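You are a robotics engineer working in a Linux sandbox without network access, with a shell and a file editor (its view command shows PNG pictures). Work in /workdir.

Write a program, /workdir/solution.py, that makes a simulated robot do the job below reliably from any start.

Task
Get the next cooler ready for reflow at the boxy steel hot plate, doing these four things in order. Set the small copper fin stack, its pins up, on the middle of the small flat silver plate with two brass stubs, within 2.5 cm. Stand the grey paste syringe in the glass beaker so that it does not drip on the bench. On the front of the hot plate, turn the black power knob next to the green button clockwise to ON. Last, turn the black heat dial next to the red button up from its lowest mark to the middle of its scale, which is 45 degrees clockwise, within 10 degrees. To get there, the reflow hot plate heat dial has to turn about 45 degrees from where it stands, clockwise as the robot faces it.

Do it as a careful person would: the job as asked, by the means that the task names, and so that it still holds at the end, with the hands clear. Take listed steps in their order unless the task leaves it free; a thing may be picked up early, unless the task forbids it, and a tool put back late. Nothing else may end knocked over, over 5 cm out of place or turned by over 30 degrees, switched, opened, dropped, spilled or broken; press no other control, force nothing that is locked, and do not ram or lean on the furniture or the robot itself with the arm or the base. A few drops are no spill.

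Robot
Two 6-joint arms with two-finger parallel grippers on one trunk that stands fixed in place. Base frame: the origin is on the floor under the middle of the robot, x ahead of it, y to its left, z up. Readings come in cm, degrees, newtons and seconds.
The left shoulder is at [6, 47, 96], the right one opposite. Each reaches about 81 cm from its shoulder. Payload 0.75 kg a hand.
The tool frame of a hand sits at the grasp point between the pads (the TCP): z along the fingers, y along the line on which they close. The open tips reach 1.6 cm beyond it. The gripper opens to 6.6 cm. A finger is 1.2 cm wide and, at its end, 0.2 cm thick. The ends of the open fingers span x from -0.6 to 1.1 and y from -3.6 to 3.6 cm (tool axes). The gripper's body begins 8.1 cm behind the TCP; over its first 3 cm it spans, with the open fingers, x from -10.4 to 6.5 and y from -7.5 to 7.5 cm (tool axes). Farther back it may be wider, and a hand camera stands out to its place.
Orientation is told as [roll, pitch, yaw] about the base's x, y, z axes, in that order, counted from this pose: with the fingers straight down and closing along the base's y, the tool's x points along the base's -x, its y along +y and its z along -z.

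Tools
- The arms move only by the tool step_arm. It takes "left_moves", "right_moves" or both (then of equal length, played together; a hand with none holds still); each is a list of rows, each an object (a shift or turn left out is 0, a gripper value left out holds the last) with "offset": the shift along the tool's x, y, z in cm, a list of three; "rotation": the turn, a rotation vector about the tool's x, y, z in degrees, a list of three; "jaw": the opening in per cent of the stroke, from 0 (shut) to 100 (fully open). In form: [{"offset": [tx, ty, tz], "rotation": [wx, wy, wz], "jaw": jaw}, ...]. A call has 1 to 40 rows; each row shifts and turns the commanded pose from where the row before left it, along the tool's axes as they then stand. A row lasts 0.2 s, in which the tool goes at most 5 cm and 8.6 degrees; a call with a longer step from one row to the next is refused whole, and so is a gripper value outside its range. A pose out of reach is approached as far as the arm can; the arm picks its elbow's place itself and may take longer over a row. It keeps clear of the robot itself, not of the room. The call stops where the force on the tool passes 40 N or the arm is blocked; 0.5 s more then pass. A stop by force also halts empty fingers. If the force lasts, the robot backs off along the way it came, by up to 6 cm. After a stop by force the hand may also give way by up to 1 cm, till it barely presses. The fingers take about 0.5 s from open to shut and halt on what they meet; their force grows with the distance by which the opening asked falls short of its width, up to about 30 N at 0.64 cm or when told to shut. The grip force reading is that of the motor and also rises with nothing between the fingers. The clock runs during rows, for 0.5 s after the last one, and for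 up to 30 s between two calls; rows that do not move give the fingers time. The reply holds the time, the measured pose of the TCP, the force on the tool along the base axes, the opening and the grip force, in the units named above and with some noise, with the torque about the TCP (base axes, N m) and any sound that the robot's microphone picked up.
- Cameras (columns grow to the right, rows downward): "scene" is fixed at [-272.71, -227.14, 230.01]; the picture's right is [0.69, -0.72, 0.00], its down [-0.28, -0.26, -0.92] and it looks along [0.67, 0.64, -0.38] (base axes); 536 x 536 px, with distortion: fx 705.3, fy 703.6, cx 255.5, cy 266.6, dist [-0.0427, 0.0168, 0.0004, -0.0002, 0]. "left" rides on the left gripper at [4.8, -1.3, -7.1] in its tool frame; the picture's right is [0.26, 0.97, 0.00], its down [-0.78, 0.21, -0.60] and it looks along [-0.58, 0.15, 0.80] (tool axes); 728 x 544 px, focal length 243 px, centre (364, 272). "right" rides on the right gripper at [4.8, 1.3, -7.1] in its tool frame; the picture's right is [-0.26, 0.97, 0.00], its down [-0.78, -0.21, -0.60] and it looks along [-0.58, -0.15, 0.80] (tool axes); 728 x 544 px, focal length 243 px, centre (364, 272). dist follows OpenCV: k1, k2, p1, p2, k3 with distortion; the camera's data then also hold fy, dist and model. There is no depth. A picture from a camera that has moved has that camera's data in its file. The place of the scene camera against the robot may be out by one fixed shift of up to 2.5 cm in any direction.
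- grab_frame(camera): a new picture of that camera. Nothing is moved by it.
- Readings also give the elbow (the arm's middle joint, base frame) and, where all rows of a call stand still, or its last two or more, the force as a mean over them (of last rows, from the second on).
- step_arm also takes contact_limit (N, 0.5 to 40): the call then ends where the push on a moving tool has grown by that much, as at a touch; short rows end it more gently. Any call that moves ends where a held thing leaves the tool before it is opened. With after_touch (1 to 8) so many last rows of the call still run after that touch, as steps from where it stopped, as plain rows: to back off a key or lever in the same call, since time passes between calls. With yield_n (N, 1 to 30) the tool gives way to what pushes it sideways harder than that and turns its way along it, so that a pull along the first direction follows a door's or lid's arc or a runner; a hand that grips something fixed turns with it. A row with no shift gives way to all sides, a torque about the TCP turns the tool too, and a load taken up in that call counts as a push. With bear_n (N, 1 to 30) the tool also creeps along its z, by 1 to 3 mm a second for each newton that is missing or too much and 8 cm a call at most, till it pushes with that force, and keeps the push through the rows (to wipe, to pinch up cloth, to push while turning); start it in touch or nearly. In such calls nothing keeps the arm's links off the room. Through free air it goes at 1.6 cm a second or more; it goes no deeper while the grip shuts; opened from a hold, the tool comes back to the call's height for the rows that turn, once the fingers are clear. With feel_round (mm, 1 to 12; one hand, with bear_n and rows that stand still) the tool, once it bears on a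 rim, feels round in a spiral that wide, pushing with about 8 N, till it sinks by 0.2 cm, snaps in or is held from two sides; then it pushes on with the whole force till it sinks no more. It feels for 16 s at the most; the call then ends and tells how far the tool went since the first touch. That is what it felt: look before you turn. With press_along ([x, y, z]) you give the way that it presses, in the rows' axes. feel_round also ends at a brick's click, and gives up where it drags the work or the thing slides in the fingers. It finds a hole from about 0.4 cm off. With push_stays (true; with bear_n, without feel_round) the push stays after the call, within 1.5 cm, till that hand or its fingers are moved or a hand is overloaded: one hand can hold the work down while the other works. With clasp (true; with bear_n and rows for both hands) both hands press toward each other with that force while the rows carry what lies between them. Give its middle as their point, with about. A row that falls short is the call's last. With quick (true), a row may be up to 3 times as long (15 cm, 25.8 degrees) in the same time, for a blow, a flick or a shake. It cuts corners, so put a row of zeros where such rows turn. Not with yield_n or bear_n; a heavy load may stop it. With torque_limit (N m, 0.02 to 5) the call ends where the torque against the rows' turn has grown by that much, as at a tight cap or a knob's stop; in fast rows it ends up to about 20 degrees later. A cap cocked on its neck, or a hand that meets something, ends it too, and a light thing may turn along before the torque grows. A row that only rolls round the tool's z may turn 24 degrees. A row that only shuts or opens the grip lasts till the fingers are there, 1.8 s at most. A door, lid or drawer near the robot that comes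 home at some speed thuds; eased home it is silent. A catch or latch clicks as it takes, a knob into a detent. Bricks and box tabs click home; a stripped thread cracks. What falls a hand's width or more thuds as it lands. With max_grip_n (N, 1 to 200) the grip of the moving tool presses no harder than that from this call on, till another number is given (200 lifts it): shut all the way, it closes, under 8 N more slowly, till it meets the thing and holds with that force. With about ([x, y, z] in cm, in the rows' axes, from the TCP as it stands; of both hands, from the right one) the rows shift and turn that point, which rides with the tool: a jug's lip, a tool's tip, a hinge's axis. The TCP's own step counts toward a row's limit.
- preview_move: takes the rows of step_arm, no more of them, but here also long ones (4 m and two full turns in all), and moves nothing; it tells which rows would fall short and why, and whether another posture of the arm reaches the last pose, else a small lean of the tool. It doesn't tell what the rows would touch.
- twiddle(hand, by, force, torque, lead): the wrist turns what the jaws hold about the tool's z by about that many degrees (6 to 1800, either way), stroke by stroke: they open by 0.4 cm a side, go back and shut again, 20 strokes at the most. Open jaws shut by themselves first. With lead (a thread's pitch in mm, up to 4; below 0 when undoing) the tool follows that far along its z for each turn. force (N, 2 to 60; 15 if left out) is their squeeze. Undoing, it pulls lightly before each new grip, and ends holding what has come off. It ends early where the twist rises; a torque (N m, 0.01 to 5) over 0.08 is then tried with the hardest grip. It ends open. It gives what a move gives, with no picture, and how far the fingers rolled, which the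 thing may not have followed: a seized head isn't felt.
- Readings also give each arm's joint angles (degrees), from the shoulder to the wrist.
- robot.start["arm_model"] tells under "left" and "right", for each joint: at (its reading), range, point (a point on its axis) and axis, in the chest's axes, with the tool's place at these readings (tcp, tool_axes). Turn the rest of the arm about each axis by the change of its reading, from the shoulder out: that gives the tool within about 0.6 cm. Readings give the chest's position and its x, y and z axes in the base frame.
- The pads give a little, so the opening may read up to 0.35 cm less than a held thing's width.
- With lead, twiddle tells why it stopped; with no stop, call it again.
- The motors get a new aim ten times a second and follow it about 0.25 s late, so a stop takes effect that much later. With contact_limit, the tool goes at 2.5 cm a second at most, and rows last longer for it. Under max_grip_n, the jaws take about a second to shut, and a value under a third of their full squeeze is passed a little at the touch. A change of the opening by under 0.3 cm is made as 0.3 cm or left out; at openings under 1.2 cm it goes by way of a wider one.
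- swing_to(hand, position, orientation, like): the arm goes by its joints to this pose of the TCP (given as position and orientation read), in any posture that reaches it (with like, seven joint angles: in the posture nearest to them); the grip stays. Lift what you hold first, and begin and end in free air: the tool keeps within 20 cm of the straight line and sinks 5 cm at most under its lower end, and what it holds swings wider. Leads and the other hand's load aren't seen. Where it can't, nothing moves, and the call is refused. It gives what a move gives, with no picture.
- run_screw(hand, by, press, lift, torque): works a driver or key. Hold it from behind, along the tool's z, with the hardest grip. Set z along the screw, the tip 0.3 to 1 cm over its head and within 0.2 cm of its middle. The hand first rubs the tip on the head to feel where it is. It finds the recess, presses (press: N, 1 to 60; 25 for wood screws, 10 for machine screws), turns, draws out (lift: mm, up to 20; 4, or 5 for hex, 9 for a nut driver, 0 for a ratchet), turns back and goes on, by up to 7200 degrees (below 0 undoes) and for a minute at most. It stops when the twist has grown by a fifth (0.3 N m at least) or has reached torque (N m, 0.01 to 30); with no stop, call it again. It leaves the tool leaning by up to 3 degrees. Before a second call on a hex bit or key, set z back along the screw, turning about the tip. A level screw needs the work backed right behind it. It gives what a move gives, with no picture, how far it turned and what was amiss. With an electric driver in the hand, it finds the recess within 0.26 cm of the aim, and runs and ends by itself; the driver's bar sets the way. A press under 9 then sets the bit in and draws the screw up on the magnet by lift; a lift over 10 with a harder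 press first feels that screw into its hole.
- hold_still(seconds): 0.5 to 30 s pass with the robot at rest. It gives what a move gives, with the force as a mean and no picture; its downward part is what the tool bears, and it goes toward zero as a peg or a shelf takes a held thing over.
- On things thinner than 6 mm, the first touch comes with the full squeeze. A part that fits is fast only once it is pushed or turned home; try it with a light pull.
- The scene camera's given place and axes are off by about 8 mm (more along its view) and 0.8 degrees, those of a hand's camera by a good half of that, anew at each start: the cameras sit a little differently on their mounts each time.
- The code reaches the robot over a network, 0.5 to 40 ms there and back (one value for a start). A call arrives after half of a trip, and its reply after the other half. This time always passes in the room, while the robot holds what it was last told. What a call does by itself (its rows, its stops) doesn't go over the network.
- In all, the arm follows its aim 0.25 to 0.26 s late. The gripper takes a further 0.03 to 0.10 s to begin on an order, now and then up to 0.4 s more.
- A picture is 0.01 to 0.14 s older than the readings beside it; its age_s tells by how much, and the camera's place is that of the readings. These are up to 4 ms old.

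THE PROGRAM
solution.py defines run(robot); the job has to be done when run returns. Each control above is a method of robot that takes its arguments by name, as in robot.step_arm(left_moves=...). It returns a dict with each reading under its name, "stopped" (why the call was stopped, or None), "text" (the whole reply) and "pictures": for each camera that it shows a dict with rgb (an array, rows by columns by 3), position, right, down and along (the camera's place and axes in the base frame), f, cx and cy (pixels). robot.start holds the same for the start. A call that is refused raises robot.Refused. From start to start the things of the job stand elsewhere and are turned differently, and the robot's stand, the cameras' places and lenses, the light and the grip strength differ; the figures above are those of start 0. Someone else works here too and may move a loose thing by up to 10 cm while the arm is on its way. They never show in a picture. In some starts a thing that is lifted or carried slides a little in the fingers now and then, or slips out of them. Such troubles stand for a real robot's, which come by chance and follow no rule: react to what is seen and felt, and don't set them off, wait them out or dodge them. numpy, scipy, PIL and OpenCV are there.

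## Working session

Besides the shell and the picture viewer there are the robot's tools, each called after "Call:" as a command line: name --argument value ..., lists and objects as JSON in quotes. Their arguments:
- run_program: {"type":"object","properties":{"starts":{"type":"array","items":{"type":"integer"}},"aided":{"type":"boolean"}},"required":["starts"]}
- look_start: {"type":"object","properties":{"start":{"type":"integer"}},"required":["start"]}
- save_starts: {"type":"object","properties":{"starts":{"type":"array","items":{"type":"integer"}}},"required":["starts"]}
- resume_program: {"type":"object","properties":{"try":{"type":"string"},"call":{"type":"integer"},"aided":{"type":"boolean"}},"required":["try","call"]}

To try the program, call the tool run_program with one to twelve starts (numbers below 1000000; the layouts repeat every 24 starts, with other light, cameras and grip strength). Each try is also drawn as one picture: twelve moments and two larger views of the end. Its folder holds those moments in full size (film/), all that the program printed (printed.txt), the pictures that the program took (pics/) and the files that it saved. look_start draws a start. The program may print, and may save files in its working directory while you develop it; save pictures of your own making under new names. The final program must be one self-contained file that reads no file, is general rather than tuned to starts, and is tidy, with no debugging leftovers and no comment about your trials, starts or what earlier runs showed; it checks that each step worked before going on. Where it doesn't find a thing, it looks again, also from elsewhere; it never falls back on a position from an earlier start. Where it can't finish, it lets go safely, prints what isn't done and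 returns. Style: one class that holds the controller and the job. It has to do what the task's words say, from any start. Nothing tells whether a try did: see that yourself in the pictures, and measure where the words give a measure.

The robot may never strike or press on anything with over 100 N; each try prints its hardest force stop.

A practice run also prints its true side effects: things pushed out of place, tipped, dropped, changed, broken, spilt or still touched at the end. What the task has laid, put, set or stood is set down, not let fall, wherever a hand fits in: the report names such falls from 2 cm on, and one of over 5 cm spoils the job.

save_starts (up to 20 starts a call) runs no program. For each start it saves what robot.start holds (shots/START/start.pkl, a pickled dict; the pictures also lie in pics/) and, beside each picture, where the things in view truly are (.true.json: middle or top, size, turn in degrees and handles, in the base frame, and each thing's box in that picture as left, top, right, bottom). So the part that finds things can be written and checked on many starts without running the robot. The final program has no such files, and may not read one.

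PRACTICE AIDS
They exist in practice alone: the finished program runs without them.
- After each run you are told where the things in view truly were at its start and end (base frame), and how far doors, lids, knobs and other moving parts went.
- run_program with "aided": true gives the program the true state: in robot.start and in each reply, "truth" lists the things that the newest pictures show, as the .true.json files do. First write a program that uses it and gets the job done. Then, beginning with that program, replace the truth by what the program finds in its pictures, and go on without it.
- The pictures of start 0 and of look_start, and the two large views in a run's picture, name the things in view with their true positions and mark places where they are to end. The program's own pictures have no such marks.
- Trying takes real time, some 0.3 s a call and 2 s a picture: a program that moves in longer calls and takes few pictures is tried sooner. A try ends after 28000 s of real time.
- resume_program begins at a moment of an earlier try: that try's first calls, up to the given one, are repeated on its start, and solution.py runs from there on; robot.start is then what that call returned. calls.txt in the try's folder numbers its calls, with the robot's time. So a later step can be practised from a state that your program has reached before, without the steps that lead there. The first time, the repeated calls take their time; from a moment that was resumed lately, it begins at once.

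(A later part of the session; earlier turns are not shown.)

Call:
run_program --starts '[72,73,74,75,76,77,78,79]'

```text
start 72: the program ran to its end; ended at 400 s after 253 calls; force stops 0; side effects: none; picture: runs/026_start72/film.png
truly, at the start (base frame, cm): pasted fin stack middle [64.3, -15.5, 86.1], turned -70.0 degrees; dull cold plate middle [60.7, 8.8, 85.7], turned 129.0 degrees; paste syringe middle [50.8, -8.1, 85.9], turned -162.0 degrees; glass beaker middle [45.6, -28.1, 89.7], turned 90.0 degrees; force stand middle [-138.1, -27.8, 97.5], turned -90.0 degrees; reflow hot plate power switch middle [66.8, -5.2, 89.8], turned to 0.0 degrees (shut 0.0, open 90.0); reflow hot plate heat dial middle [66.8, -25.8, 91.0], turned to 0.0 degrees (shut 0.0, open 90.0); reflow hot plate stop button middle [67.3, -18.4, 89.8], slid to -0.0 (shut 0.0, open 0.4); reflow hot plate start button middle [67.3, -12.8, 89.8], slid to -0.0 (shut 0.0, open 0.4)
truly, at the end (base frame, cm): pasted fin stack middle [61.2, 8.1, 87.5], turned -51.0 degrees; dull cold plate middle [60.7, 8.8, 85.7], turned 129.0 degrees; paste syringe middle [46.2, -28.6, 90.7], turned 134.0 degrees; glass beaker middle [45.6, -28.1, 89.7], turned 90.0 degrees; force stand middle [-138.1, -27.8, 97.5], turned -90.0 degrees; reflow hot plate power switch middle [66.8, -5.2, 89.8], turned to 90.0 degrees (shut 0.0, open 90.0); reflow hot plate heat dial middle [66.8, -25.8, 91.0], turned to 43.6 degrees (shut 0.0, open 90.0); new filter cartridge middle [55.0, 42.0, 87.0], turned -87.0 degrees; contact thermometer middle [60.9, -38.6, 86.2], turned 70.0 degrees
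truly, parts that move: reflow hot plate power switch turns from 0 (shut) to 90 (open) degrees: 0 at the start, 0 to 90 on the way, 90 at the end; reflow hot plate heat dial turns from 0 (shut) to 90 (open) degrees: 0 at the start, 0 to 43.8 on the way, 43.6 at the end; reflow hot plate stop button slides from 0 (shut) to 4 (open) mm: -0 at the start, -0 to -0 on the way, -0 at the end; reflow hot plate start button slides from 0 (shut) to 4 (open) mm: -0 at the start, -0 to -0 on the way, -0 at the end; fume extractor filter door turns from 0 (shut) to 110 (open) degrees: 0 at the start, 0 to 0 on the way, 0 at the end; soldering bench solder drawer slides from 0 (shut) to 384 (open) mm: 0 at the start, 0 to 0 on the way, 0 at the end; fume extractor power switch turns from 0 (shut) to 90 (open) degrees: 0 at the start, 0 to 0 on the way, 0 at the end

start 73: the program ran to its end; ended at 393 s after 211 calls; force stops 0; side effects: none; picture: runs/026_start73/film.png
truly, at the start (base frame, cm): pasted fin stack middle [58.9, -9.0, 86.1], turned -33.0 degrees; dull cold plate middle [49.2, 14.0, 85.7], turned 54.0 degrees; paste syringe middle [45.2, -16.8, 85.9], turned 10.0 degrees; glass beaker middle [45.0, -23.9, 89.7], turned 90.0 degrees; force stand middle [-138.1, -17.8, 97.5], turned -90.0 degrees; reflow hot plate power switch middle [66.8, 4.8, 89.8], turned to 0.0 degrees (shut 0.0, open 90.0); reflow hot plate heat dial middle [66.8, -15.8, 91.0], turned to 0.0 degrees (shut 0.0, open 90.0)
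truly, at the end (base frame, cm): pasted fin stack middle [48.9, 12.8, 87.5], turned -110.0 degrees; dull cold plate middle [49.2, 14.0, 85.7], turned 54.0 degrees; paste syringe middle [44.8, -22.7, 90.7], turned -70.0 degrees; glass beaker middle [45.0, -23.9, 89.7], turned 90.0 degrees; force stand middle [-138.1, -17.8, 97.5], turned -90.0 degrees; reflow hot plate power switch middle [66.8, 4.8, 89.8], turned to 89.8 degrees (shut 0.0, open 90.0); contact thermometer middle [52.5, -36.3, 86.2], turned 70.0 degrees; new filter cartridge middle [55.0, 52.0, 87.0], turned -87.0 degrees
truly, parts that move: reflow hot plate power switch turns from 0 (shut) to 90 (open) degrees: 0 at the start, 0 to 90 on the way, 89.8 at the end; reflow hot plate heat dial turns from 0 (shut) to 90 (open) degrees: 0 at the start, 0 to 45.3 on the way, 45.3 at the end; reflow hot plate start button slides from 0 (shut) to 4 (open) mm: -0 at the start, -0 to -0 on the way, -0 at the end; reflow hot plate stop button slides from 0 (shut) to 4 (open) mm: -0 at the start, -0 to -0 on the way, -0 at the end; fume extractor filter door turns from 0 (shut) to 110 (open) degrees: 0 at the start, 0 to 0 on the way, 0 at the end; soldering bench solder drawer slides from 0 (shut) to 384 (open) mm: 0 at the start, 0 to 0 on the way, 0 at the end; fume extractor power switch turns from 0 (shut) to 90 (open) degrees: 0 at the start, 0 to 0 on the way, 0 at the end

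start 74: the program ran to its end; ended at 364 s after 218 calls; force stops 0; side effects: none; picture: runs/026_start74/film.png
truly, at the start (base frame, cm): pasted fin stack middle [47.8, -26.6, 86.1], turned -170.0 degrees; dull cold plate middle [43.2, 5.5, 85.7], turned -73.0 degrees; paste syringe middle [35.6, -12.7, 85.9], turned 141.0 degrees; glass beaker middle [35.0, -29.7, 89.7], turned 90.0 degrees; force stand middle [-148.1, -27.8, 97.5], turned -90.0 degrees; reflow hot plate power switch middle [56.8, -5.2, 89.8], turned to 0.0 degrees (shut 0.0, open 90.0); reflow hot plate heat dial middle [56.8, -25.8, 91.0], turned to 0.0 degrees (shut 0.0, open 90.0); new filter cartridge middle [45.0, 42.0, 87.0], turned -87.0 degrees; fume extractor filter door middle [63.2, 39.5, 100.6], turned to 0.0 degrees (shut 0.0, open 110.0); reflow hot plate stop button middle [57.3, -18.4, 89.8], slid to -0.0 (shut 0.0, open 0.4); reflow hot plate start button middle [57.3, -12.8, 89.8], slid to -0.0 (shut 0.0, open 0.4); unbrazed chamber middle [44.1, 68.5, 85.2], turned -85.0 degrees; contact thermometer middle [42.5, -42.1, 86.2], turned 70.0 degrees; fume extractor power switch middle [62.8, 46.0, 91.0], turned to 0.0 degrees (shut 0.0, open 90.0)
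truly, at the end (base frame, cm): pasted fin stack middle [43.1, 6.4, 87.5], turned -89.0 degrees; dull cold plate middle [43.2, 5.5, 85.7], turned -73.0 degrees; paste syringe middle [34.9, -29.3, 90.7], turned 69.0 degrees; glass beaker middle [35.0, -29.7, 89.7], turned 90.0 degrees; force stand middle [-148.1, -27.8, 97.5], turned -90.0 degrees; reflow hot plate power switch middle [56.8, -5.2, 89.8], turned to 90.0 degrees (shut 0.0, open 90.0); reflow hot plate heat dial middle [56.8, -25.8, 91.0], turned to 44.8 degrees (shut 0.0, open 90.0); contact thermometer middle [42.5, -42.1, 86.2], turned 70.0 degrees; new filter cartridge middle [45.0, 42.0, 87.0], turned -87.0 degrees; fume extractor filter door middle [63.2, 39.5, 100.6], turned to 0.0 degrees (shut 0.0, open 110.0); unbrazed chamber middle [44.1, 68.5, 85.2], turned -85.0 degrees; fume extractor power switch middle [62.8, 46.0, 91.0], turned to 0.0 degrees (shut 0.0, open 90.0)
truly, parts that move: reflow hot plate power switch turns from 0 (shut) to 90 (open) degrees: 0 at the start, 0 to 90 on the way, 90 at the end; reflow hot plate heat dial turns from 0 (shut) to 90 (open) degrees: 0 at the start, 0 to 44.8 on the way, 44.8 at the end; fume extractor filter door turns from 0 (shut) to 110 (open) degrees: 0 at the start, 0 to 0 on the way, 0 at the end; reflow hot plate stop button slides from 0 (shut) to 4 (open) mm: -0 at the start, -0 to -0 on the way, -0 at the end; reflow hot plate start button slides from 0 (shut) to 4 (open) mm: -0 at the start, -0 to -0 on the way, -0 at the end; fume extractor power switch turns from 0 (shut) to 90 (open) degrees: 0 at the start, 0 to 0 on the way, 0 at the end; soldering bench solder drawer slides from 0 (shut) to 384 (open) mm: 0 at the start, 0 to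 0 on the way, 0 at the end

start 75: the program ran to its end; ended at 332 s after 175 calls; force stops 0; side effects: none; picture: runs/026_start75/film.png
truly, at the start (base frame, cm): pasted fin stack middle [51.8, -3.8, 86.1], turned 134.0 degrees; dull cold plate middle [44.1, 20.8, 85.7], turned 15.0 degrees; paste syringe middle [32.8, 2.9, 85.9], turned 100.0 degrees; glass beaker middle [31.4, -12.9, 89.7], turned 86.0 degrees; reflow hot plate power switch middle [56.8, 14.8, 89.8], turned to 0.0 degrees (shut 0.0, open 90.0); reflow hot plate heat dial middle [56.8, -5.8, 91.0], turned to 0.0 degrees (shut 0.0, open 90.0); contact thermometer middle [42.5, -27.1, 86.2], turned 70.0 degrees; reflow hot plate start button middle [57.3, 7.2, 89.8], slid to -0.0 (shut 0.0, open 0.4); reflow hot plate stop button middle [57.3, 1.6, 89.8], slid to -0.0 (shut 0.0, open 0.4)
truly, at the end (base frame, cm): pasted fin stack middle [43.5, 20.4, 87.5], turned -165.0 degrees; dull cold plate middle [44.1, 20.8, 85.7], turned 16.0 degrees; paste syringe middle [30.9, -13.6, 90.7], turned 67.0 degrees; glass beaker middle [31.4, -12.8, 89.7], turned 87.0 degrees; reflow hot plate power switch middle [56.8, 14.8, 89.8], turned to 90.0 degrees (shut 0.0, open 90.0); reflow hot plate heat dial middle [56.8, -5.8, 91.0], turned to 46.0 degrees (shut 0.0, open 90.0); contact thermometer middle [42.5, -27.1, 86.2], turned 70.0 degrees; new filter cartridge middle [45.0, 62.0, 87.0], turned -87.0 degrees; fume extractor filter door middle [63.2, 59.5, 100.6], turned to 0.0 degrees (shut 0.0, open 110.0)
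truly, parts that move: reflow hot plate power switch turns from 0 (shut) to 90 (open) degrees: 0 at the start, 0 to 90 on the way, 90 at the end; reflow hot plate heat dial turns from 0 (shut) to 90 (open) degrees: 0 at the start, 0 to 46 on the way, 46 at the end; reflow hot plate start button slides from 0 (shut) to 4 (open) mm: -0 at the start, -0 to -0 on the way, -0 at the end; reflow hot plate stop button slides from 0 (shut) to 4 (open) mm: -0 at the start, -0 to -0 on the way, -0 at the end; fume extractor filter door turns from 0 (shut) to 110 (open) degrees: 0 at the start, 0 to 0 on the way, 0 at the end; soldering bench solder drawer slides from 0 (shut) to 384 (open) mm: 0 at the start, 0 to 0 on the way, 0 at the end; soldering bench fins drawer slides from 0 (shut) to 384 (open) mm: 0 at the start, 0 to 0 on the way, 0 at the end

start 76: the program ran to its end; ended at 494 s after 253 calls; force stops 2, the hardest at 40 N; side effects: none; picture: runs/026_start76/film.png
truly, at the start (base frame, cm): pasted fin stack middle [53.9, 0.1, 86.1], turned 15.0 degrees; dull cold plate middle [38.3, 13.7, 85.7], turned -132.0 degrees; paste syringe middle [37.4, -3.3, 85.9], turned -79.0 degrees; glass beaker middle [45.0, -9.6, 89.7], turned 90.0 degrees; reflow hot plate power switch middle [56.8, 14.8, 89.8], turned to 0.0 degrees (shut 0.0, open 90.0); reflow hot plate heat dial middle [56.8, -5.8, 91.0], turned to 0.0 degrees (shut 0.0, open 90.0); contact thermometer middle [42.5, -26.5, 86.2], turned 70.0 degrees; reflow hot plate stop button middle [57.3, 1.6, 89.8], slid to -0.0 (shut 0.0, open 0.4); reflow hot plate start button middle [57.3, 7.2, 89.8], slid to -0.0 (shut 0.0, open 0.4)
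truly, at the end (base frame, cm): pasted fin stack middle [39.0, 14.1, 87.5], turned 46.0 degrees; dull cold plate middle [38.3, 13.7, 85.7], turned -132.0 degrees; paste syringe middle [45.3, -9.3, 90.7], turned 102.0 degrees; glass beaker middle [45.0, -9.6, 89.7], turned 90.0 degrees; reflow hot plate power switch middle [56.8, 14.8, 89.8], turned to 90.0 degrees (shut 0.0, open 90.0); reflow hot plate heat dial middle [56.8, -5.8, 91.0], turned to 45.4 degrees (shut 0.0, open 90.0); contact thermometer middle [42.5, -26.5, 86.2], turned 70.0 degrees; new filter cartridge middle [45.0, 62.0, 87.0], turned -87.0 degrees; fume extractor filter door middle [63.2, 59.5, 100.6], turned to 0.0 degrees (shut 0.0, open 110.0)
truly, parts that move: reflow hot plate power switch turns from 0 (shut) to 90 (open) degrees: 0 at the start, 0 to 90 on the way, 90 at the end; reflow hot plate heat dial turns from 0 (shut) to 90 (open) degrees: 0 at the start, 0 to 45.4 on the way, 45.4 at the end; reflow hot plate stop button slides from 0 (shut) to 4 (open) mm: -0 at the start, -0 to -0 on the way, -0 at the end; reflow hot plate start button slides from 0 (shut) to 4 (open) mm: -0 at the start, -0 to -0 on the way, -0 at the end; fume extractor filter door turns from 0 (shut) to 110 (open) degrees: 0 at the start, 0 to 0 on the way, 0 at the end; soldering bench solder drawer slides from 0 (shut) to 384 (open) mm: 0 at the start, 0 to 0 on the way, 0 at the end

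start 77: the program ran to its end; ended at 480 s after 277 calls; force stops 1, the hardest at 40 N; side effects: none; picture: runs/026_start77/film.png
truly, at the start (base frame, cm): pasted fin stack middle [47.8, -6.9, 86.1], turned 97.0 degrees; dull cold plate middle [48.7, 16.9, 85.7], turned 161.0 degrees; paste syringe middle [34.7, 4.1, 85.9], turned -118.0 degrees; glass beaker middle [33.9, -8.7, 89.7], turned -59.0 degrees; reflow hot plate power switch middle [56.8, 4.8, 89.8], turned to 0.0 degrees (shut 0.0, open 90.0); reflow hot plate heat dial middle [56.8, -15.8, 91.0], turned to 0.0 degrees (shut 0.0, open 90.0); reflow hot plate stop button middle [57.3, -8.4, 89.8], slid to -0.0 (shut 0.0, open 0.4); reflow hot plate start button middle [57.3, -2.8, 89.8], slid to -0.0 (shut 0.0, open 0.4); contact thermometer middle [50.8, -28.6, 86.2], turned 70.0 degrees
truly, at the end (base frame, cm): pasted fin stack middle [49.7, 16.4, 87.5], turned 175.0 degrees; dull cold plate middle [48.7, 16.9, 85.7], turned 161.0 degrees; paste syringe middle [34.1, -8.8, 90.7], turned -61.0 degrees; glass beaker middle [33.9, -8.7, 89.7], turned -59.0 degrees; reflow hot plate power switch middle [56.8, 4.8, 89.8], turned to 90.0 degrees (shut 0.0, open 90.0); reflow hot plate heat dial middle [56.8, -15.8, 91.0], turned to 45.1 degrees (shut 0.0, open 90.0); new filter cartridge middle [45.0, 52.0, 87.0], turned -87.0 degrees; fume extractor filter door middle [63.2, 49.5, 100.6], turned to 0.0 degrees (shut 0.0, open 110.0); contact thermometer middle [50.8, -28.6, 86.2], turned 70.0 degrees; fume extractor power switch middle [62.8, 56.0, 91.0], turned to 0.0 degrees (shut 0.0, open 90.0)
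truly, parts that move: reflow hot plate power switch turns from 0 (shut) to 90 (open) degrees: 0 at the start, 0 to 90 on the way, 90 at the end; reflow hot plate heat dial turns from 0 (shut) to 90 (open) degrees: 0 at the start, 0 to 45.4 on the way, 45.1 at the end; reflow hot plate stop button slides from 0 (shut) to 4 (open) mm: -0 at the start, -0 to -0 on the way, -0 at the end; reflow hot plate start button slides from 0 (shut) to 4 (open) mm: -0 at the start, -0 to -0 on the way, -0 at the end; fume extractor filter door turns from 0 (shut) to 110 (open) degrees: 0 at the start, 0 to 0 on the way, 0 at the end; fume extractor power switch turns from 0 (shut) to 90 (open) degrees: 0 at the start, 0 to 0 on the way, 0 at the end; soldering bench solder drawer slides from 0 (shut) to 384 (open) mm: 0 at the start, 0 to 0 on the way, 0 at the end

start 78: the program ran to its end; ended at 328 s after 174 calls; force stops 0; side effects: none; picture: runs/026_start78/film.png
truly, at the start (base frame, cm): pasted fin stack middle [36.3, -2.2, 86.1], turned 90.0 degrees; dull cold plate middle [55.7, 17.4, 85.7], turned 50.0 degrees; paste syringe middle [50.8, -10.6, 85.9], turned -116.0 degrees; glass beaker middle [40.0, -15.6, 89.7], turned 90.0 degrees; reflow hot plate power switch middle [61.8, 9.8, 89.8], turned to 0.0 degrees (shut 0.0, open 90.0); reflow hot plate heat dial middle [61.8, -10.8, 91.0], turned to 0.0 degrees (shut 0.0, open 90.0); contact thermometer middle [47.5, -28.0, 86.2], turned 70.0 degrees; reflow hot plate stop button middle [62.3, -3.4, 89.8], slid to -0.0 (shut 0.0, open 0.4); reflow hot plate start button middle [62.3, 2.2, 89.8], slid to -0.0 (shut 0.0, open 0.4)
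truly, at the end (base frame, cm): pasted fin stack middle [55.2, 16.8, 87.5], turned -145.0 degrees; dull cold plate middle [55.7, 17.4, 85.7], turned 50.0 degrees; paste syringe middle [39.6, -14.7, 90.7], turned -62.0 degrees; glass beaker middle [40.0, -15.5, 89.7], turned 90.0 degrees; reflow hot plate power switch middle [61.8, 9.8, 89.8], turned to 90.0 degrees (shut 0.0, open 90.0); reflow hot plate heat dial middle [61.8, -10.8, 91.0], turned to 45.5 degrees (shut 0.0, open 90.0); contact thermometer middle [47.5, -28.0, 86.2], turned 70.0 degrees; new filter cartridge middle [50.0, 57.0, 87.0], turned -87.0 degrees; fume extractor filter door middle [68.2, 54.5, 100.6], turned to 0.0 degrees (shut 0.0, open 110.0)
truly, parts that move: reflow hot plate power switch turns from 0 (shut) to 90 (open) degrees: 0 at the start, 0 to 90 on the way, 90 at the end; reflow hot plate heat dial turns from 0 (shut) to 90 (open) degrees: 0 at the start, 0 to 45.5 on the way, 45.5 at the end; reflow hot plate stop button slides from 0 (shut) to 4 (open) mm: -0 at the start, -0 to -0 on the way, -0 at the end; reflow hot plate start button slides from 0 (shut) to 4 (open) mm: -0 at the start, -0 to -0 on the way, -0 at the end; fume extractor filter door turns from 0 (shut) to 110 (open) degrees: 0 at the start, 0 to 0 on the way, 0 at the end; soldering bench solder drawer slides from 0 (shut) to 384 (open) mm: 0 at the start, 0 to 0 on the way, 0 at the end; soldering bench fins drawer slides from 0 (shut) to 384 (open) mm: 0 at the start, 0 to 0 on the way, 0 at the end

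start 79: the program ran to its end; ended at 326 s after 197 calls; force stops 0; side effects: none; picture: runs/026_start79/film.png
truly, at the start (base frame, cm): pasted fin stack middle [50.0, -5.1, 86.1], turned 11.0 degrees; dull cold plate middle [53.2, 6.7, 85.7], turned -6.0 degrees; paste syringe middle [42.9, 5.1, 85.9], turned 93.0 degrees; glass beaker middle [36.9, -17.6, 89.7], turned -88.0 degrees; reflow hot plate power switch middle [61.8, 9.8, 89.8], turned to 0.0 degrees (shut 0.0, open 90.0); reflow hot plate heat dial middle [61.8, -10.8, 91.0], turned to 0.0 degrees (shut 0.0, open 90.0); contact thermometer middle [47.5, -31.6, 86.2], turned 70.0 degrees; reflow hot plate start button middle [62.3, 2.2, 89.8], slid to -0.0 (shut 0.0, open 0.4); reflow hot plate stop button middle [62.3, -3.4, 89.8], slid to -0.0 (shut 0.0, open 0.4)
truly, at the end (base frame, cm): pasted fin stack middle [52.5, 6.6, 87.5], turned 38.0 degrees; dull cold plate middle [53.2, 6.7, 85.7], turned -6.0 degrees; paste syringe middle [37.6, -18.4, 90.7], turned 135.0 degrees; glass beaker middle [36.9, -17.6, 89.7], turned -88.0 degrees; reflow hot plate power switch middle [61.8, 9.8, 89.8], turned to 90.0 degrees (shut 0.0, open 90.0); reflow hot plate heat dial middle [61.8, -10.8, 91.0], turned to 45.8 degrees (shut 0.0, open 90.0); contact thermometer middle [47.5, -31.6, 86.2], turned 70.0 degrees; new filter cartridge middle [50.0, 57.0, 87.0], turned -87.0 degrees; fume extractor filter door middle [68.2, 54.5, 100.6], turned to 0.0 degrees (shut 0.0, open 110.0)
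truly, parts that move: reflow hot plate power switch turns from 0 (shut) to 90 (open) degrees: 0 at the start, 0 to 90 on the way, 90 at the end; reflow hot plate heat dial turns from 0 (shut) to 90 (open) degrees: 0 at the start, 0 to 45.8 on the way, 45.8 at the end; reflow hot plate start button slides from 0 (shut) to 4 (open) mm: -0 at the start, -0 to -0 on the way, -0 at the end; reflow hot plate stop button slides from 0 (shut) to 4 (open) mm: -0 at the start, -0 to -0 on the way, -0 at the end; fume extractor filter door turns from 0 (shut) to 110 (open) degrees: 0 at the start, 0 to 0 on the way, 0 at the end; soldering bench solder drawer slides from 0 (shut) to 384 (open) mm: 0 at the start, 0 to 0 on the way, 0 at the end
```

```bash
cd /workdir; ls runs/026_start76 runs/026_start76/* | head -40; head -5 runs/026_start76/calls.txt | cut -c1-300; grep -n -i 'stop' runs/026_start76/calls.txt | cut -c1-400; grep -n -i 'stop' runs/026_start77/calls.txt | cut -c1-400; cat runs/026_start76/printed.txt | head
```

```text
runs/026_start76/calls.txt
runs/026_start76/film.png
runs/026_start76/printed.txt
runs/026_start76/solution.py

runs/026_start76:
calls.txt
film
film.png
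pics
printed.txt
solution.py

runs/026_start76/film:
00_0s.png
01_18s.png
02_49s.png
03_72s.png
04_113s.png
05_146s.png
06_188s.png
07_234s.png
08_276s.png
09_338s.png
10_424s.png
11_494s.png

runs/026_start76/pics:
000_left.json
000_left.png
000_right.json
000_right.png
000_scene.json
000_scene.png
006_left.json
006_left.png
010_left.json
010_left.png
014_left.json
014_left.png
1 3.4 s step_arm
2 7.4 s step_arm
3 9.9 s step_arm
4 10.7 s step_arm
5 10.7 s grab_frame
```

View /workdir/runs/026_start76/film.png

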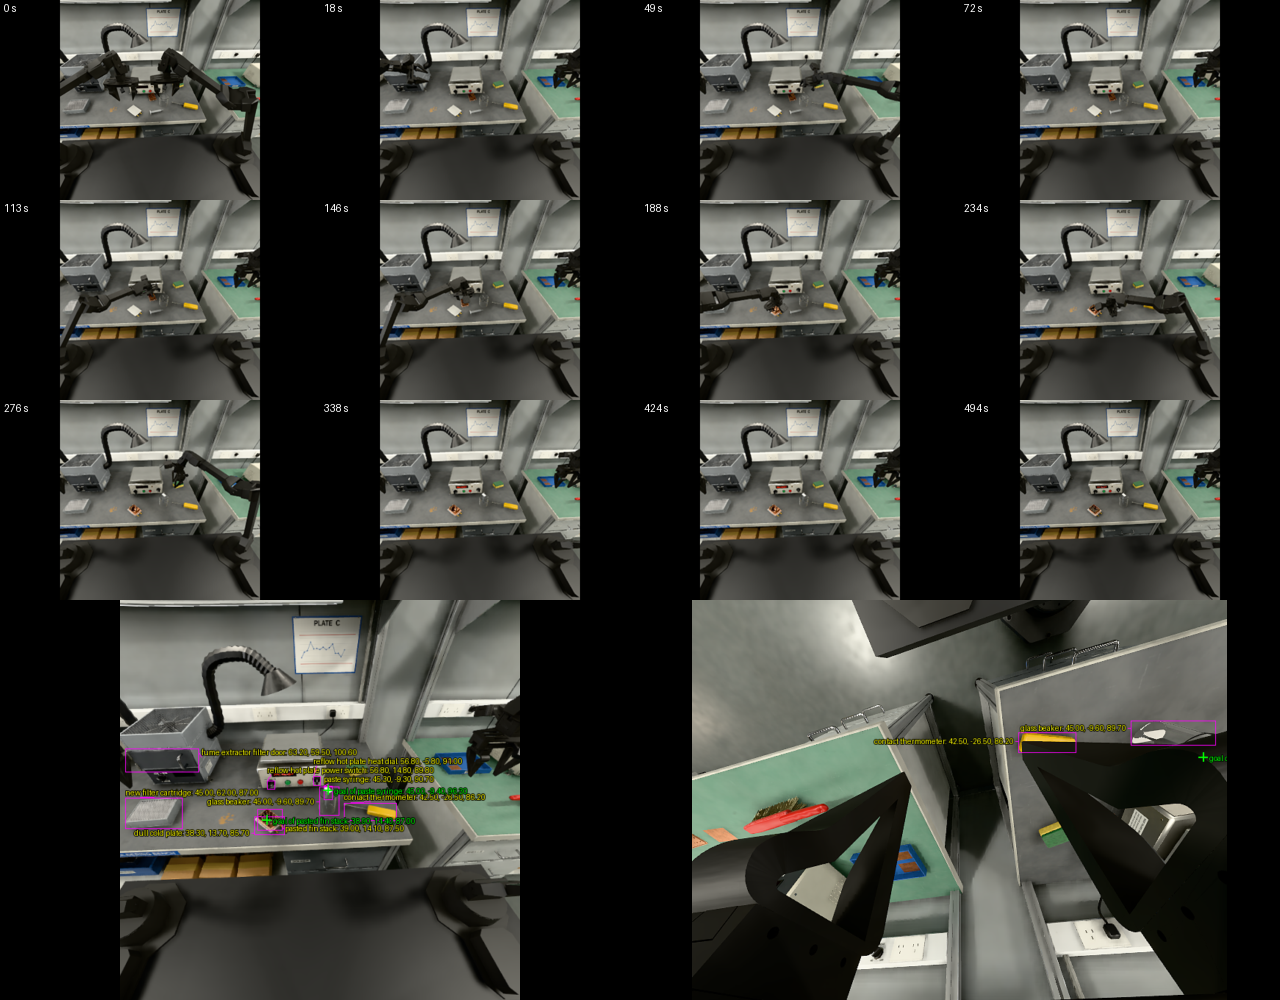

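Call:
run_program --starts '[80,81,82,83,84,85,86,87]'

```text
start 80: the program ran to its end; ended at 289 s after 197 calls; force stops 0; side effects: none; picture: runs/027_start80/film.png
truly, at the start (base frame, cm): pasted fin stack middle [54.9, 33.4, 86.1], turned 0.0 degrees; dull cold plate middle [55.1, 44.6, 85.7], turned 166.0 degrees; paste syringe middle [44.9, 36.5, 85.9], turned 79.0 degrees; glass beaker middle [39.3, 19.5, 89.7], turned 175.0 degrees; force stand middle [-143.1, 17.2, 97.5], turned -90.0 degrees; reflow hot plate power switch middle [61.8, 39.8, 89.8], turned to 0.0 degrees (shut 0.0, open 90.0); reflow hot plate heat dial middle [61.8, 19.2, 91.0], turned to 0.0 degrees (shut 0.0, open 90.0); hand brush middle [47.0, -72.0, 88.9], turned -85.0 degrees; reflow hot plate start button middle [62.3, 32.2, 89.8], slid to -0.0 (shut 0.0, open 0.4); reflow hot plate stop button middle [62.3, 26.6, 89.8], slid to -0.0 (shut 0.0, open 0.4)
truly, at the end (base frame, cm): pasted fin stack middle [56.0, 44.3, 87.5], turned -14.0 degrees; dull cold plate middle [55.1, 44.6, 85.7], turned 166.0 degrees; glass beaker middle [39.3, 19.5, 89.7], turned 175.0 degrees; force stand middle [-143.1, 17.2, 97.5], turned -90.0 degrees; reflow hot plate power switch middle [61.8, 39.8, 89.8], turned to 90.0 degrees (shut 0.0, open 90.0); reflow hot plate heat dial middle [61.8, 19.2, 91.0], turned to 44.7 degrees (shut 0.0, open 90.0); hand brush middle [47.0, -72.0, 88.9], turned -85.0 degrees
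truly, parts that move: reflow hot plate power switch turns from 0 (shut) to 90 (open) degrees: 0 at the start, 0 to 90 on the way, 90 at the end; reflow hot plate heat dial turns from 0 (shut) to 90 (open) degrees: 0 at the start, 0 to 44.7 on the way, 44.7 at the end; reflow hot plate start button slides from 0 (shut) to 4 (open) mm: -0 at the start, -0 to -0 on the way, -0 at the end; reflow hot plate stop button slides from 0 (shut) to 4 (open) mm: -0 at the start, -0 to -0 on the way, -0 at the end; soldering bench solder drawer slides from 0 (shut) to 384 (open) mm: 0 at the start, 0 to 0 on the way, 0 at the end; fume extractor filter door turns from 0 (shut) to 110 (open) degrees: 0 at the start, 0 to 0 on the way, 0 at the end

start 81: the program ran to its end; ended at 368 s after 213 calls; force stops 0; side effects: none; picture: runs/027_start81/film.png
truly, at the start (base frame, cm): pasted fin stack middle [54.3, 9.9, 86.1], turned -179.0 degrees; dull cold plate middle [40.1, 20.4, 85.7], turned 157.0 degrees; paste syringe middle [37.3, 12.2, 85.9], turned 5.0 degrees; glass beaker middle [43.4, -9.5, 89.7], turned -94.0 degrees; force stand middle [-148.1, -7.8, 97.5], turned -90.0 degrees; reflow hot plate power switch middle [56.8, 14.8, 89.8], turned to 0.0 degrees (shut 0.0, open 90.0); reflow hot plate heat dial middle [56.8, -5.8, 91.0], turned to 0.0 degrees (shut 0.0, open 90.0); contact thermometer middle [42.5, -26.5, 86.2], turned 70.0 degrees
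truly, at the end (base frame, cm): pasted fin stack middle [40.8, 20.1, 87.5], turned -23.0 degrees; dull cold plate middle [40.1, 20.3, 85.7], turned 157.0 degrees; paste syringe middle [43.5, -9.1, 90.7], turned -91.0 degrees; glass beaker middle [43.4, -9.4, 89.7], turned -93.0 degrees; force stand middle [-148.1, -7.8, 97.5], turned -90.0 degrees; reflow hot plate heat dial middle [56.8, -5.8, 91.0], turned to 40.6 degrees (shut 0.0, open 90.0); contact thermometer middle [42.5, -26.5, 86.2], turned 70.0 degrees; new filter cartridge middle [45.0, 62.0, 87.0], turned -87.0 degrees; fume extractor filter door middle [63.2, 59.5, 100.6], turned to 0.0 degrees (shut 0.0, open 110.0)
truly, parts that move: reflow hot plate power switch turns from 0 (shut) to 90 (open) degrees: 0 at the start, 0 to 90 on the way, 90 at the end; reflow hot plate heat dial turns from 0 (shut) to 90 (open) degrees: 0 at the start, 0 to 44.4 on the way, 40.6 at the end; fume extractor filter door turns from 0 (shut) to 110 (open) degrees: 0 at the start, 0 to 0 on the way, 0 at the end; reflow hot plate start button slides from 0 (shut) to 4 (open) mm: -0 at the start, -0 to -0 on the way, -0 at the end; reflow hot plate stop button slides from 0 (shut) to 4 (open) mm: -0 at the start, -0 to -0 on the way, -0 at the end; soldering bench solder drawer slides from 0 (shut) to 384 (open) mm: 0 at the start, 0 to 0 on the way, 0 at the end

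start 82: the program ran to its end; ended at 322 s after 198 calls; force stops 1, the hardest at 40 N; side effects: none; picture: runs/027_start82/film.png
truly, at the start (base frame, cm): pasted fin stack middle [51.8, -1.5, 86.1], turned -54.0 degrees; dull cold plate middle [56.7, 13.1, 85.7], turned 129.0 degrees; paste syringe middle [40.7, 1.0, 85.9], turned 121.0 degrees; glass beaker middle [38.5, -21.7, 89.7], turned -83.0 degrees; reflow hot plate power switch middle [61.8, -0.2, 89.8], turned to 0.0 degrees (shut 0.0, open 90.0); reflow hot plate heat dial middle [61.8, -20.8, 91.0], turned to 0.0 degrees (shut 0.0, open 90.0); reflow hot plate stop button middle [62.3, -13.4, 89.8], slid to -0.0 (shut 0.0, open 0.4); reflow hot plate start button middle [62.3, -7.8, 89.8], slid to -0.0 (shut 0.0, open 0.4); contact thermometer middle [52.0, -33.6, 86.2], turned 70.0 degrees
truly, at the end (base frame, cm): pasted fin stack middle [57.4, 12.3, 87.5], turned -51.0 degrees; dull cold plate middle [56.7, 13.1, 85.7], turned 129.0 degrees; paste syringe middle [38.7, -22.2, 90.7], turned -70.0 degrees; glass beaker middle [38.5, -21.7, 89.7], turned -83.0 degrees; reflow hot plate power switch middle [61.8, -0.2, 89.8], turned to 90.0 degrees (shut 0.0, open 90.0); reflow hot plate heat dial middle [61.8, -20.8, 91.0], turned to 45.2 degrees (shut 0.0, open 90.0); new filter cartridge middle [50.0, 47.0, 87.0], turned -87.0 degrees; contact thermometer middle [52.0, -33.6, 86.2], turned 70.0 degrees; fume extractor filter door middle [68.2, 44.5, 100.6], turned to 0.0 degrees (shut 0.0, open 110.0)
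truly, parts that move: reflow hot plate power switch turns from 0 (shut) to 90 (open) degrees: 0 at the start, 0 to 90 on the way, 90 at the end; reflow hot plate heat dial turns from 0 (shut) to 90 (open) degrees: 0 at the start, 0 to 45.2 on the way, 45.2 at the end; reflow hot plate stop button slides from 0 (shut) to 4 (open) mm: -0 at the start, -0 to -0 on the way, -0 at the end; reflow hot plate start button slides from 0 (shut) to 4 (open) mm: -0 at the start, -0 to -0 on the way, -0 at the end; fume extractor filter door turns from 0 (shut) to 110 (open) degrees: 0 at the start, 0 to 0 on the way, 0 at the end; soldering bench solder drawer slides from 0 (shut) to 384 (open) mm: 0 at the start, 0 to 0 on the way, 0 at the end; fume extractor power switch turns from 0 (shut) to 90 (open) degrees: 0 at the start, 0 to 0 on the way, 0 at the end; fume extractor fan turns from 0 (shut) to 360 (open) degrees: 0 at the start, 0 to 0 on the way, 0 at the end

start 83: the program ran to its end; ended at 377 s after 212 calls; force stops 0; side effects: none; picture: runs/027_start83/film.png
truly, at the start (base frame, cm): pasted fin stack middle [50.1, 1.4, 86.1], turned -114.0 degrees; dull cold plate middle [38.5, 11.9, 85.7], turned 171.0 degrees; paste syringe middle [35.6, -4.7, 85.9], turned -47.0 degrees; glass beaker middle [34.3, -20.9, 89.7], turned 27.0 degrees; reflow hot plate power switch middle [56.8, 4.8, 89.8], turned to 0.0 degrees (shut 0.0, open 90.0); reflow hot plate heat dial middle [56.8, -15.8, 91.0], turned to 0.0 degrees (shut 0.0, open 90.0); reflow hot plate stop button middle [57.3, -8.4, 89.8], slid to -0.0 (shut 0.0, open 0.4); reflow hot plate start button middle [57.3, -2.8, 89.8], slid to -0.0 (shut 0.0, open 0.4); contact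 thermometer middle [49.4, -28.6, 86.2], turned 70.0 degrees
truly, at the end (base frame, cm): pasted fin stack middle [39.5, 11.9, 87.5], turned -129.0 degrees; dull cold plate middle [38.5, 11.9, 85.7], turned 171.0 degrees; paste syringe middle [34.1, -20.2, 90.7], turned -50.0 degrees; glass beaker middle [34.3, -20.9, 89.7], turned 27.0 degrees; reflow hot plate power switch middle [56.8, 4.8, 89.8], turned to 90.0 degrees (shut 0.0, open 90.0); reflow hot plate heat dial middle [56.8, -15.8, 91.0], turned to 45.1 degrees (shut 0.0, open 90.0); new filter cartridge middle [45.0, 52.0, 87.0], turned -87.0 degrees; contact thermometer middle [49.4, -28.6, 86.2], turned 70.0 degrees; fume extractor filter door middle [63.2, 49.5, 100.6], turned to 0.0 degrees (shut 0.0, open 110.0); fume extractor power switch middle [62.8, 56.0, 91.0], turned to 0.0 degrees (shut 0.0, open 90.0)
truly, parts that move: reflow hot plate power switch turns from 0 (shut) to 90 (open) degrees: 0 at the start, 0 to 90 on the way, 90 at the end; reflow hot plate heat dial turns from 0 (shut) to 90 (open) degrees: 0 at the start, 0 to 45.1 on the way, 45.1 at the end; reflow hot plate stop button slides from 0 (shut) to 4 (open) mm: -0 at the start, -0 to -0 on the way, -0 at the end; reflow hot plate start button slides from 0 (shut) to 4 (open) mm: -0 at the start, -0 to -0 on the way, -0 at the end; fume extractor filter door turns from 0 (shut) to 110 (open) degrees: 0 at the start, 0 to 0 on the way, 0 at the end; fume extractor power switch turns from 0 (shut) to 90 (open) degrees: 0 at the start, 0 to 0 on the way, 0 at the end; soldering bench solder drawer slides from 0 (shut) to 384 (open) mm: 0 at the start, 0 to 0 on the way, 0 at the end

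start 84: the program ran to its end; ended at 330 s after 197 calls; force stops 0; side effects: none; picture: runs/027_start84/film.png
truly, at the start (base frame, cm): pasted fin stack middle [49.8, -21.8, 86.1], turned -80.0 degrees; dull cold plate middle [51.4, 4.6, 85.7], turned -27.0 degrees; paste syringe middle [34.8, -10.9, 85.9], turned 63.0 degrees; glass beaker middle [31.6, -35.5, 89.7], turned -174.0 degrees; force stand middle [-148.1, -17.8, 97.5], turned -90.0 degrees; reflow hot plate power switch middle [56.8, 4.8, 89.8], turned to 0.0 degrees (shut 0.0, open 90.0); reflow hot plate heat dial middle [56.8, -15.8, 91.0], turned to 0.0 degrees (shut 0.0, open 90.0); new filter cartridge middle [45.0, 52.0, 87.0], turned -87.0 degrees; fume extractor filter door middle [63.2, 49.5, 100.6], turned to 0.0 degrees (shut 0.0, open 110.0); reflow hot plate stop button middle [57.3, -8.4, 89.8], slid to -0.0 (shut 0.0, open 0.4); contact thermometer middle [42.5, -38.2, 86.2], turned 70.0 degrees; reflow hot plate start button middle [57.3, -2.8, 89.8], slid to -0.0 (shut 0.0, open 0.4); fume extractor power switch middle [62.8, 56.0, 91.0], turned to 0.0 degrees (shut 0.0, open 90.0)
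truly, at the end (base frame, cm): pasted fin stack middle [50.0, 4.5, 87.5], turned -161.0 degrees; dull cold plate middle [51.4, 4.6, 85.7], turned -27.0 degrees; paste syringe middle [31.0, -34.6, 90.7], turned -73.0 degrees; glass beaker middle [31.6, -35.5, 89.7], turned -174.0 degrees; force stand middle [-148.1, -17.8, 97.5], turned -90.0 degrees; reflow hot plate power switch middle [56.8, 4.8, 89.8], turned to 90.0 degrees (shut 0.0, open 90.0); reflow hot plate heat dial middle [56.8, -15.8, 91.0], turned to 45.3 degrees (shut 0.0, open 90.0); contact thermometer middle [42.5, -38.2, 86.2], turned 70.0 degrees; new filter cartridge middle [45.0, 52.0, 87.0], turned -87.0 degrees; fume extractor filter door middle [63.2, 49.5, 100.6], turned to 0.0 degrees (shut 0.0, open 110.0)
truly, parts that move: reflow hot plate power switch turns from 0 (shut) to 90 (open) degrees: 0 at the start, 0 to 90 on the way, 90 at the end; reflow hot plate heat dial turns from 0 (shut) to 90 (open) degrees: 0 at the start, 0 to 45.3 on the way, 45.3 at the end; fume extractor filter door turns from 0 (shut) to 110 (open) degrees: 0 at the start, 0 to 0 on the way, 0 at the end; reflow hot plate stop button slides from 0 (shut) to 4 (open) mm: -0 at the start, -0 to -0 on the way, -0 at the end; reflow hot plate start button slides from 0 (shut) to 4 (open) mm: -0 at the start, -0 to -0 on the way, -0 at the end; fume extractor power switch turns from 0 (shut) to 90 (open) degrees: 0 at the start, 0 to 0 on the way, 0 at the end; soldering bench solder drawer slides from 0 (shut) to 384 (open) mm: 0 at the start, 0 to 0 on the way, 0 at the end; soldering bench fins drawer slides from 0 (shut) to 384 (open) mm: 0 at the start, 0 to 0 on the way, 0 at the end

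start 85: the program ran to its end; ended at 412 s after 218 calls; force stops 0; side effects: none; picture: runs/027_start85/film.png
truly, at the start (base frame, cm): pasted fin stack middle [50.3, 0.3, 86.1], turned 153.0 degrees; dull cold plate middle [41.0, 17.5, 85.7], turned -104.0 degrees; paste syringe middle [39.0, 3.3, 85.9], turned -85.0 degrees; glass beaker middle [42.3, -14.5, 89.7], turned -104.0 degrees; reflow hot plate power switch middle [56.8, 4.8, 89.8], turned to 0.0 degrees (shut 0.0, open 90.0); reflow hot plate heat dial middle [56.8, -15.8, 91.0], turned to 0.0 degrees (shut 0.0, open 90.0); reflow hot plate stop button middle [57.3, -8.4, 89.8], slid to -0.0 (shut 0.0, open 0.4); contact thermometer middle [42.5, -31.8, 86.2], turned 70.0 degrees; reflow hot plate start button middle [57.3, -2.8, 89.8], slid to -0.0 (shut 0.0, open 0.4)
truly, at the end (base frame, cm): pasted fin stack middle [41.3, 18.1, 87.5], turned 76.0 degrees; dull cold plate middle [41.0, 17.5, 85.7], turned -104.0 degrees; paste syringe middle [40.9, -13.9, 90.8], turned -30.0 degrees; glass beaker middle [41.9, -14.3, 89.7], turned -105.0 degrees; reflow hot plate power switch middle [56.8, 4.8, 89.8], turned to 90.0 degrees (shut 0.0, open 90.0); reflow hot plate heat dial middle [56.8, -15.8, 91.0], turned to 45.1 degrees (shut 0.0, open 90.0); contact thermometer middle [42.5, -31.8, 86.2], turned 70.0 degrees; new filter cartridge middle [45.0, 52.0, 87.0], turned -87.0 degrees; fume extractor filter door middle [63.2, 49.5, 100.6], turned to 0.0 degrees (shut 0.0, open 110.0); fume extractor power switch middle [62.8, 56.0, 91.0], turned to 0.0 degrees (shut 0.0, open 90.0)
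truly, parts that move: reflow hot plate power switch turns from 0 (shut) to 90 (open) degrees: 0 at the start, 0 to 90 on the way, 90 at the end; reflow hot plate heat dial turns from 0 (shut) to 90 (open) degrees: 0 at the start, 0 to 45.1 on the way, 45.1 at the end; reflow hot plate stop button slides from 0 (shut) to 4 (open) mm: -0 at the start, -0 to -0 on the way, -0 at the end; reflow hot plate start button slides from 0 (shut) to 4 (open) mm: -0 at the start, -0 to -0 on the way, -0 at the end; fume extractor filter door turns from 0 (shut) to 110 (open) degrees: 0 at the start, 0 to 0 on the way, 0 at the end; fume extractor power switch turns from 0 (shut) to 90 (open) degrees: 0 at the start, 0 to 0 on the way, 0 at the end; soldering bench solder drawer slides from 0 (shut) to 384 (open) mm: 0 at the start, 0 to 0 on the way, 0 at the end

start 86: the program ran to its end; ended at 347 s after 199 calls; force stops 0; side effects: none; picture: runs/027_start86/film.png
truly, at the start (base frame, cm): pasted fin stack middle [51.8, -12.9, 86.1], turned -69.0 degrees; dull cold plate middle [40.1, 13.7, 85.7], turned -130.0 degrees; paste syringe middle [36.5, -1.1, 85.9], turned -57.0 degrees; glass beaker middle [35.3, -15.7, 89.7], turned -156.0 degrees; reflow hot plate power switch middle [56.8, 4.8, 89.8], turned to 0.0 degrees (shut 0.0, open 90.0); reflow hot plate heat dial middle [56.8, -15.8, 91.0], turned to 0.0 degrees (shut 0.0, open 90.0); contact thermometer middle [42.5, -33.5, 86.2], turned 70.0 degrees; reflow hot plate stop button middle [57.3, -8.4, 89.8], slid to -0.0 (shut 0.0, open 0.4); reflow hot plate start button middle [57.3, -2.8, 89.8], slid to -0.0 (shut 0.0, open 0.4)
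truly, at the end (base frame, cm): pasted fin stack middle [40.8, 14.2, 87.5], turned -129.0 degrees; dull cold plate middle [40.1, 13.7, 85.7], turned -130.0 degrees; paste syringe middle [34.7, -15.1, 90.7], turned -59.0 degrees; glass beaker middle [35.2, -15.7, 89.7], turned -157.0 degrees; reflow hot plate power switch middle [56.8, 4.8, 89.8], turned to 90.0 degrees (shut 0.0, open 90.0); reflow hot plate heat dial middle [56.8, -15.8, 91.0], turned to 45.1 degrees (shut 0.0, open 90.0); contact thermometer middle [42.5, -33.5, 86.2], turned 70.0 degrees; new filter cartridge middle [45.0, 52.0, 87.0], turned -87.0 degrees; fume extractor filter door middle [63.2, 49.5, 100.6], turned to 0.0 degrees (shut 0.0, open 110.0); fume extractor power switch middle [62.8, 56.0, 91.0], turned to 0.0 degrees (shut 0.0, open 90.0)
truly, parts that move: reflow hot plate power switch turns from 0 (shut) to 90 (open) degrees: 0 at the start, 0 to 90 on the way, 90 at the end; reflow hot plate heat dial turns from 0 (shut) to 90 (open) degrees: 0 at the start, 0 to 45.1 on the way, 45.1 at the end; reflow hot plate stop button slides from 0 (shut) to 4 (open) mm: -0 at the start, -0 to -0 on the way, -0 at the end; reflow hot plate start button slides from 0 (shut) to 4 (open) mm: -0 at the start, -0 to -0 on the way, -0 at the end; fume extractor filter door turns from 0 (shut) to 110 (open) degrees: 0 at the start, 0 to 0 on the way, 0 at the end; fume extractor power switch turns from 0 (shut) to 90 (open) degrees: 0 at the start, 0 to 0 on the way, 0 at the end; soldering bench solder drawer slides from 0 (shut) to 384 (open) mm: 0 at the start, 0 to 0 on the way, 0 at the end; fume extractor fan turns from 0 (shut) to 360 (open) degrees: 0 at the start, 0 to 0 on the way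, 0 at the end

start 87: the program ran to its end; ended at 359 s after 222 calls; force stops 0; side effects: none; picture: runs/027_start87/film.png
truly, at the start (base frame, cm): pasted fin stack middle [60.9, -6.4, 86.1], turned 145.0 degrees; dull cold plate middle [52.9, 5.9, 85.7], turned 17.0 degrees; paste syringe middle [63.8, -20.2, 85.9], turned -106.0 degrees; glass beaker middle [44.7, -23.5, 89.7], turned -68.0 degrees; reflow hot plate power switch middle [66.8, -5.2, 89.8], turned to 0.0 degrees (shut 0.0, open 90.0); reflow hot plate heat dial middle [66.8, -25.8, 91.0], turned to 0.0 degrees (shut 0.0, open 90.0); new filter cartridge middle [55.0, 42.0, 87.0], turned -87.0 degrees
truly, at the end (base frame, cm): pasted fin stack middle [52.0, 5.7, 87.5], turned -179.0 degrees; dull cold plate middle [52.9, 5.9, 85.7], turned 17.0 degrees; paste syringe middle [44.0, -23.4, 90.7], turned -64.0 degrees; glass beaker middle [44.7, -23.5, 89.7], turned -68.0 degrees; reflow hot plate power switch middle [66.8, -5.2, 89.8], turned to 90.0 degrees (shut 0.0, open 90.0); reflow hot plate heat dial middle [66.8, -25.8, 91.0], turned to 45.2 degrees (shut 0.0, open 90.0); new filter cartridge middle [55.0, 42.0, 87.0], turned -87.0 degrees; contact thermometer middle [62.0, -38.6, 86.2], turned 70.0 degrees
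truly, parts that move: reflow hot plate power switch turns from 0 (shut) to 90 (open) degrees: 0 at the start, 0 to 90 on the way, 90 at the end; reflow hot plate heat dial turns from 0 (shut) to 90 (open) degrees: 0 at the start, 0 to 45.2 on the way, 45.2 at the end; reflow hot plate start button slides from 0 (shut) to 4 (open) mm: -0 at the start, -0 to -0 on the way, -0 at the end; reflow hot plate stop button slides from 0 (shut) to 4 (open) mm: -0 at the start, -0 to -0 on the way, -0 at the end; fume extractor filter door turns from 0 (shut) to 110 (open) degrees: 0 at the start, 0 to 0 on the way, 0 at the end; soldering bench solder drawer slides from 0 (shut) to 384 (open) mm: 0 at the start, 0 to 0 on the way, 0 at the end
```

```bash
cd /workdir && cat runs/027_start80/printed.txt; ls runs/027_start80/pics/*.png | tail -14; python3 - <<'E'
import glob,cv2,numpy as np
fs=sorted(glob.glob('runs/027_start80/pics/*.png'))[-9:]
ims=[]
for f in fs:
    im=cv2.resize(cv2.imread(f),(437,326)); cv2.putText(im,f.split('/')[-1],(5,18),0,0.6,(0,255,255),2); ims.append(im)
cv2.imwrite('tmp/a.png',np.vstack([np.hstack(ims[i:i+3]) for i in (0,3,6)]))
E
```

```text
runs/027_start80/pics/088_left.png
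runs/027_start80/pics/104_left.png
runs/027_start80/pics/108_left.png
runs/027_start80/pics/112_left.png
runs/027_start80/pics/129_left.png
runs/027_start80/pics/134_left.png
runs/027_start80/pics/153_left.png
runs/027_start80/pics/156_left.png
runs/027_start80/pics/160_left.png
runs/027_start80/pics/179_left.png
runs/027_start80/pics/183_left.png
runs/027_start80/pics/203_left.png
runs/027_start80/pics/207_left.png
runs/027_start80/pics/227_left.png
```

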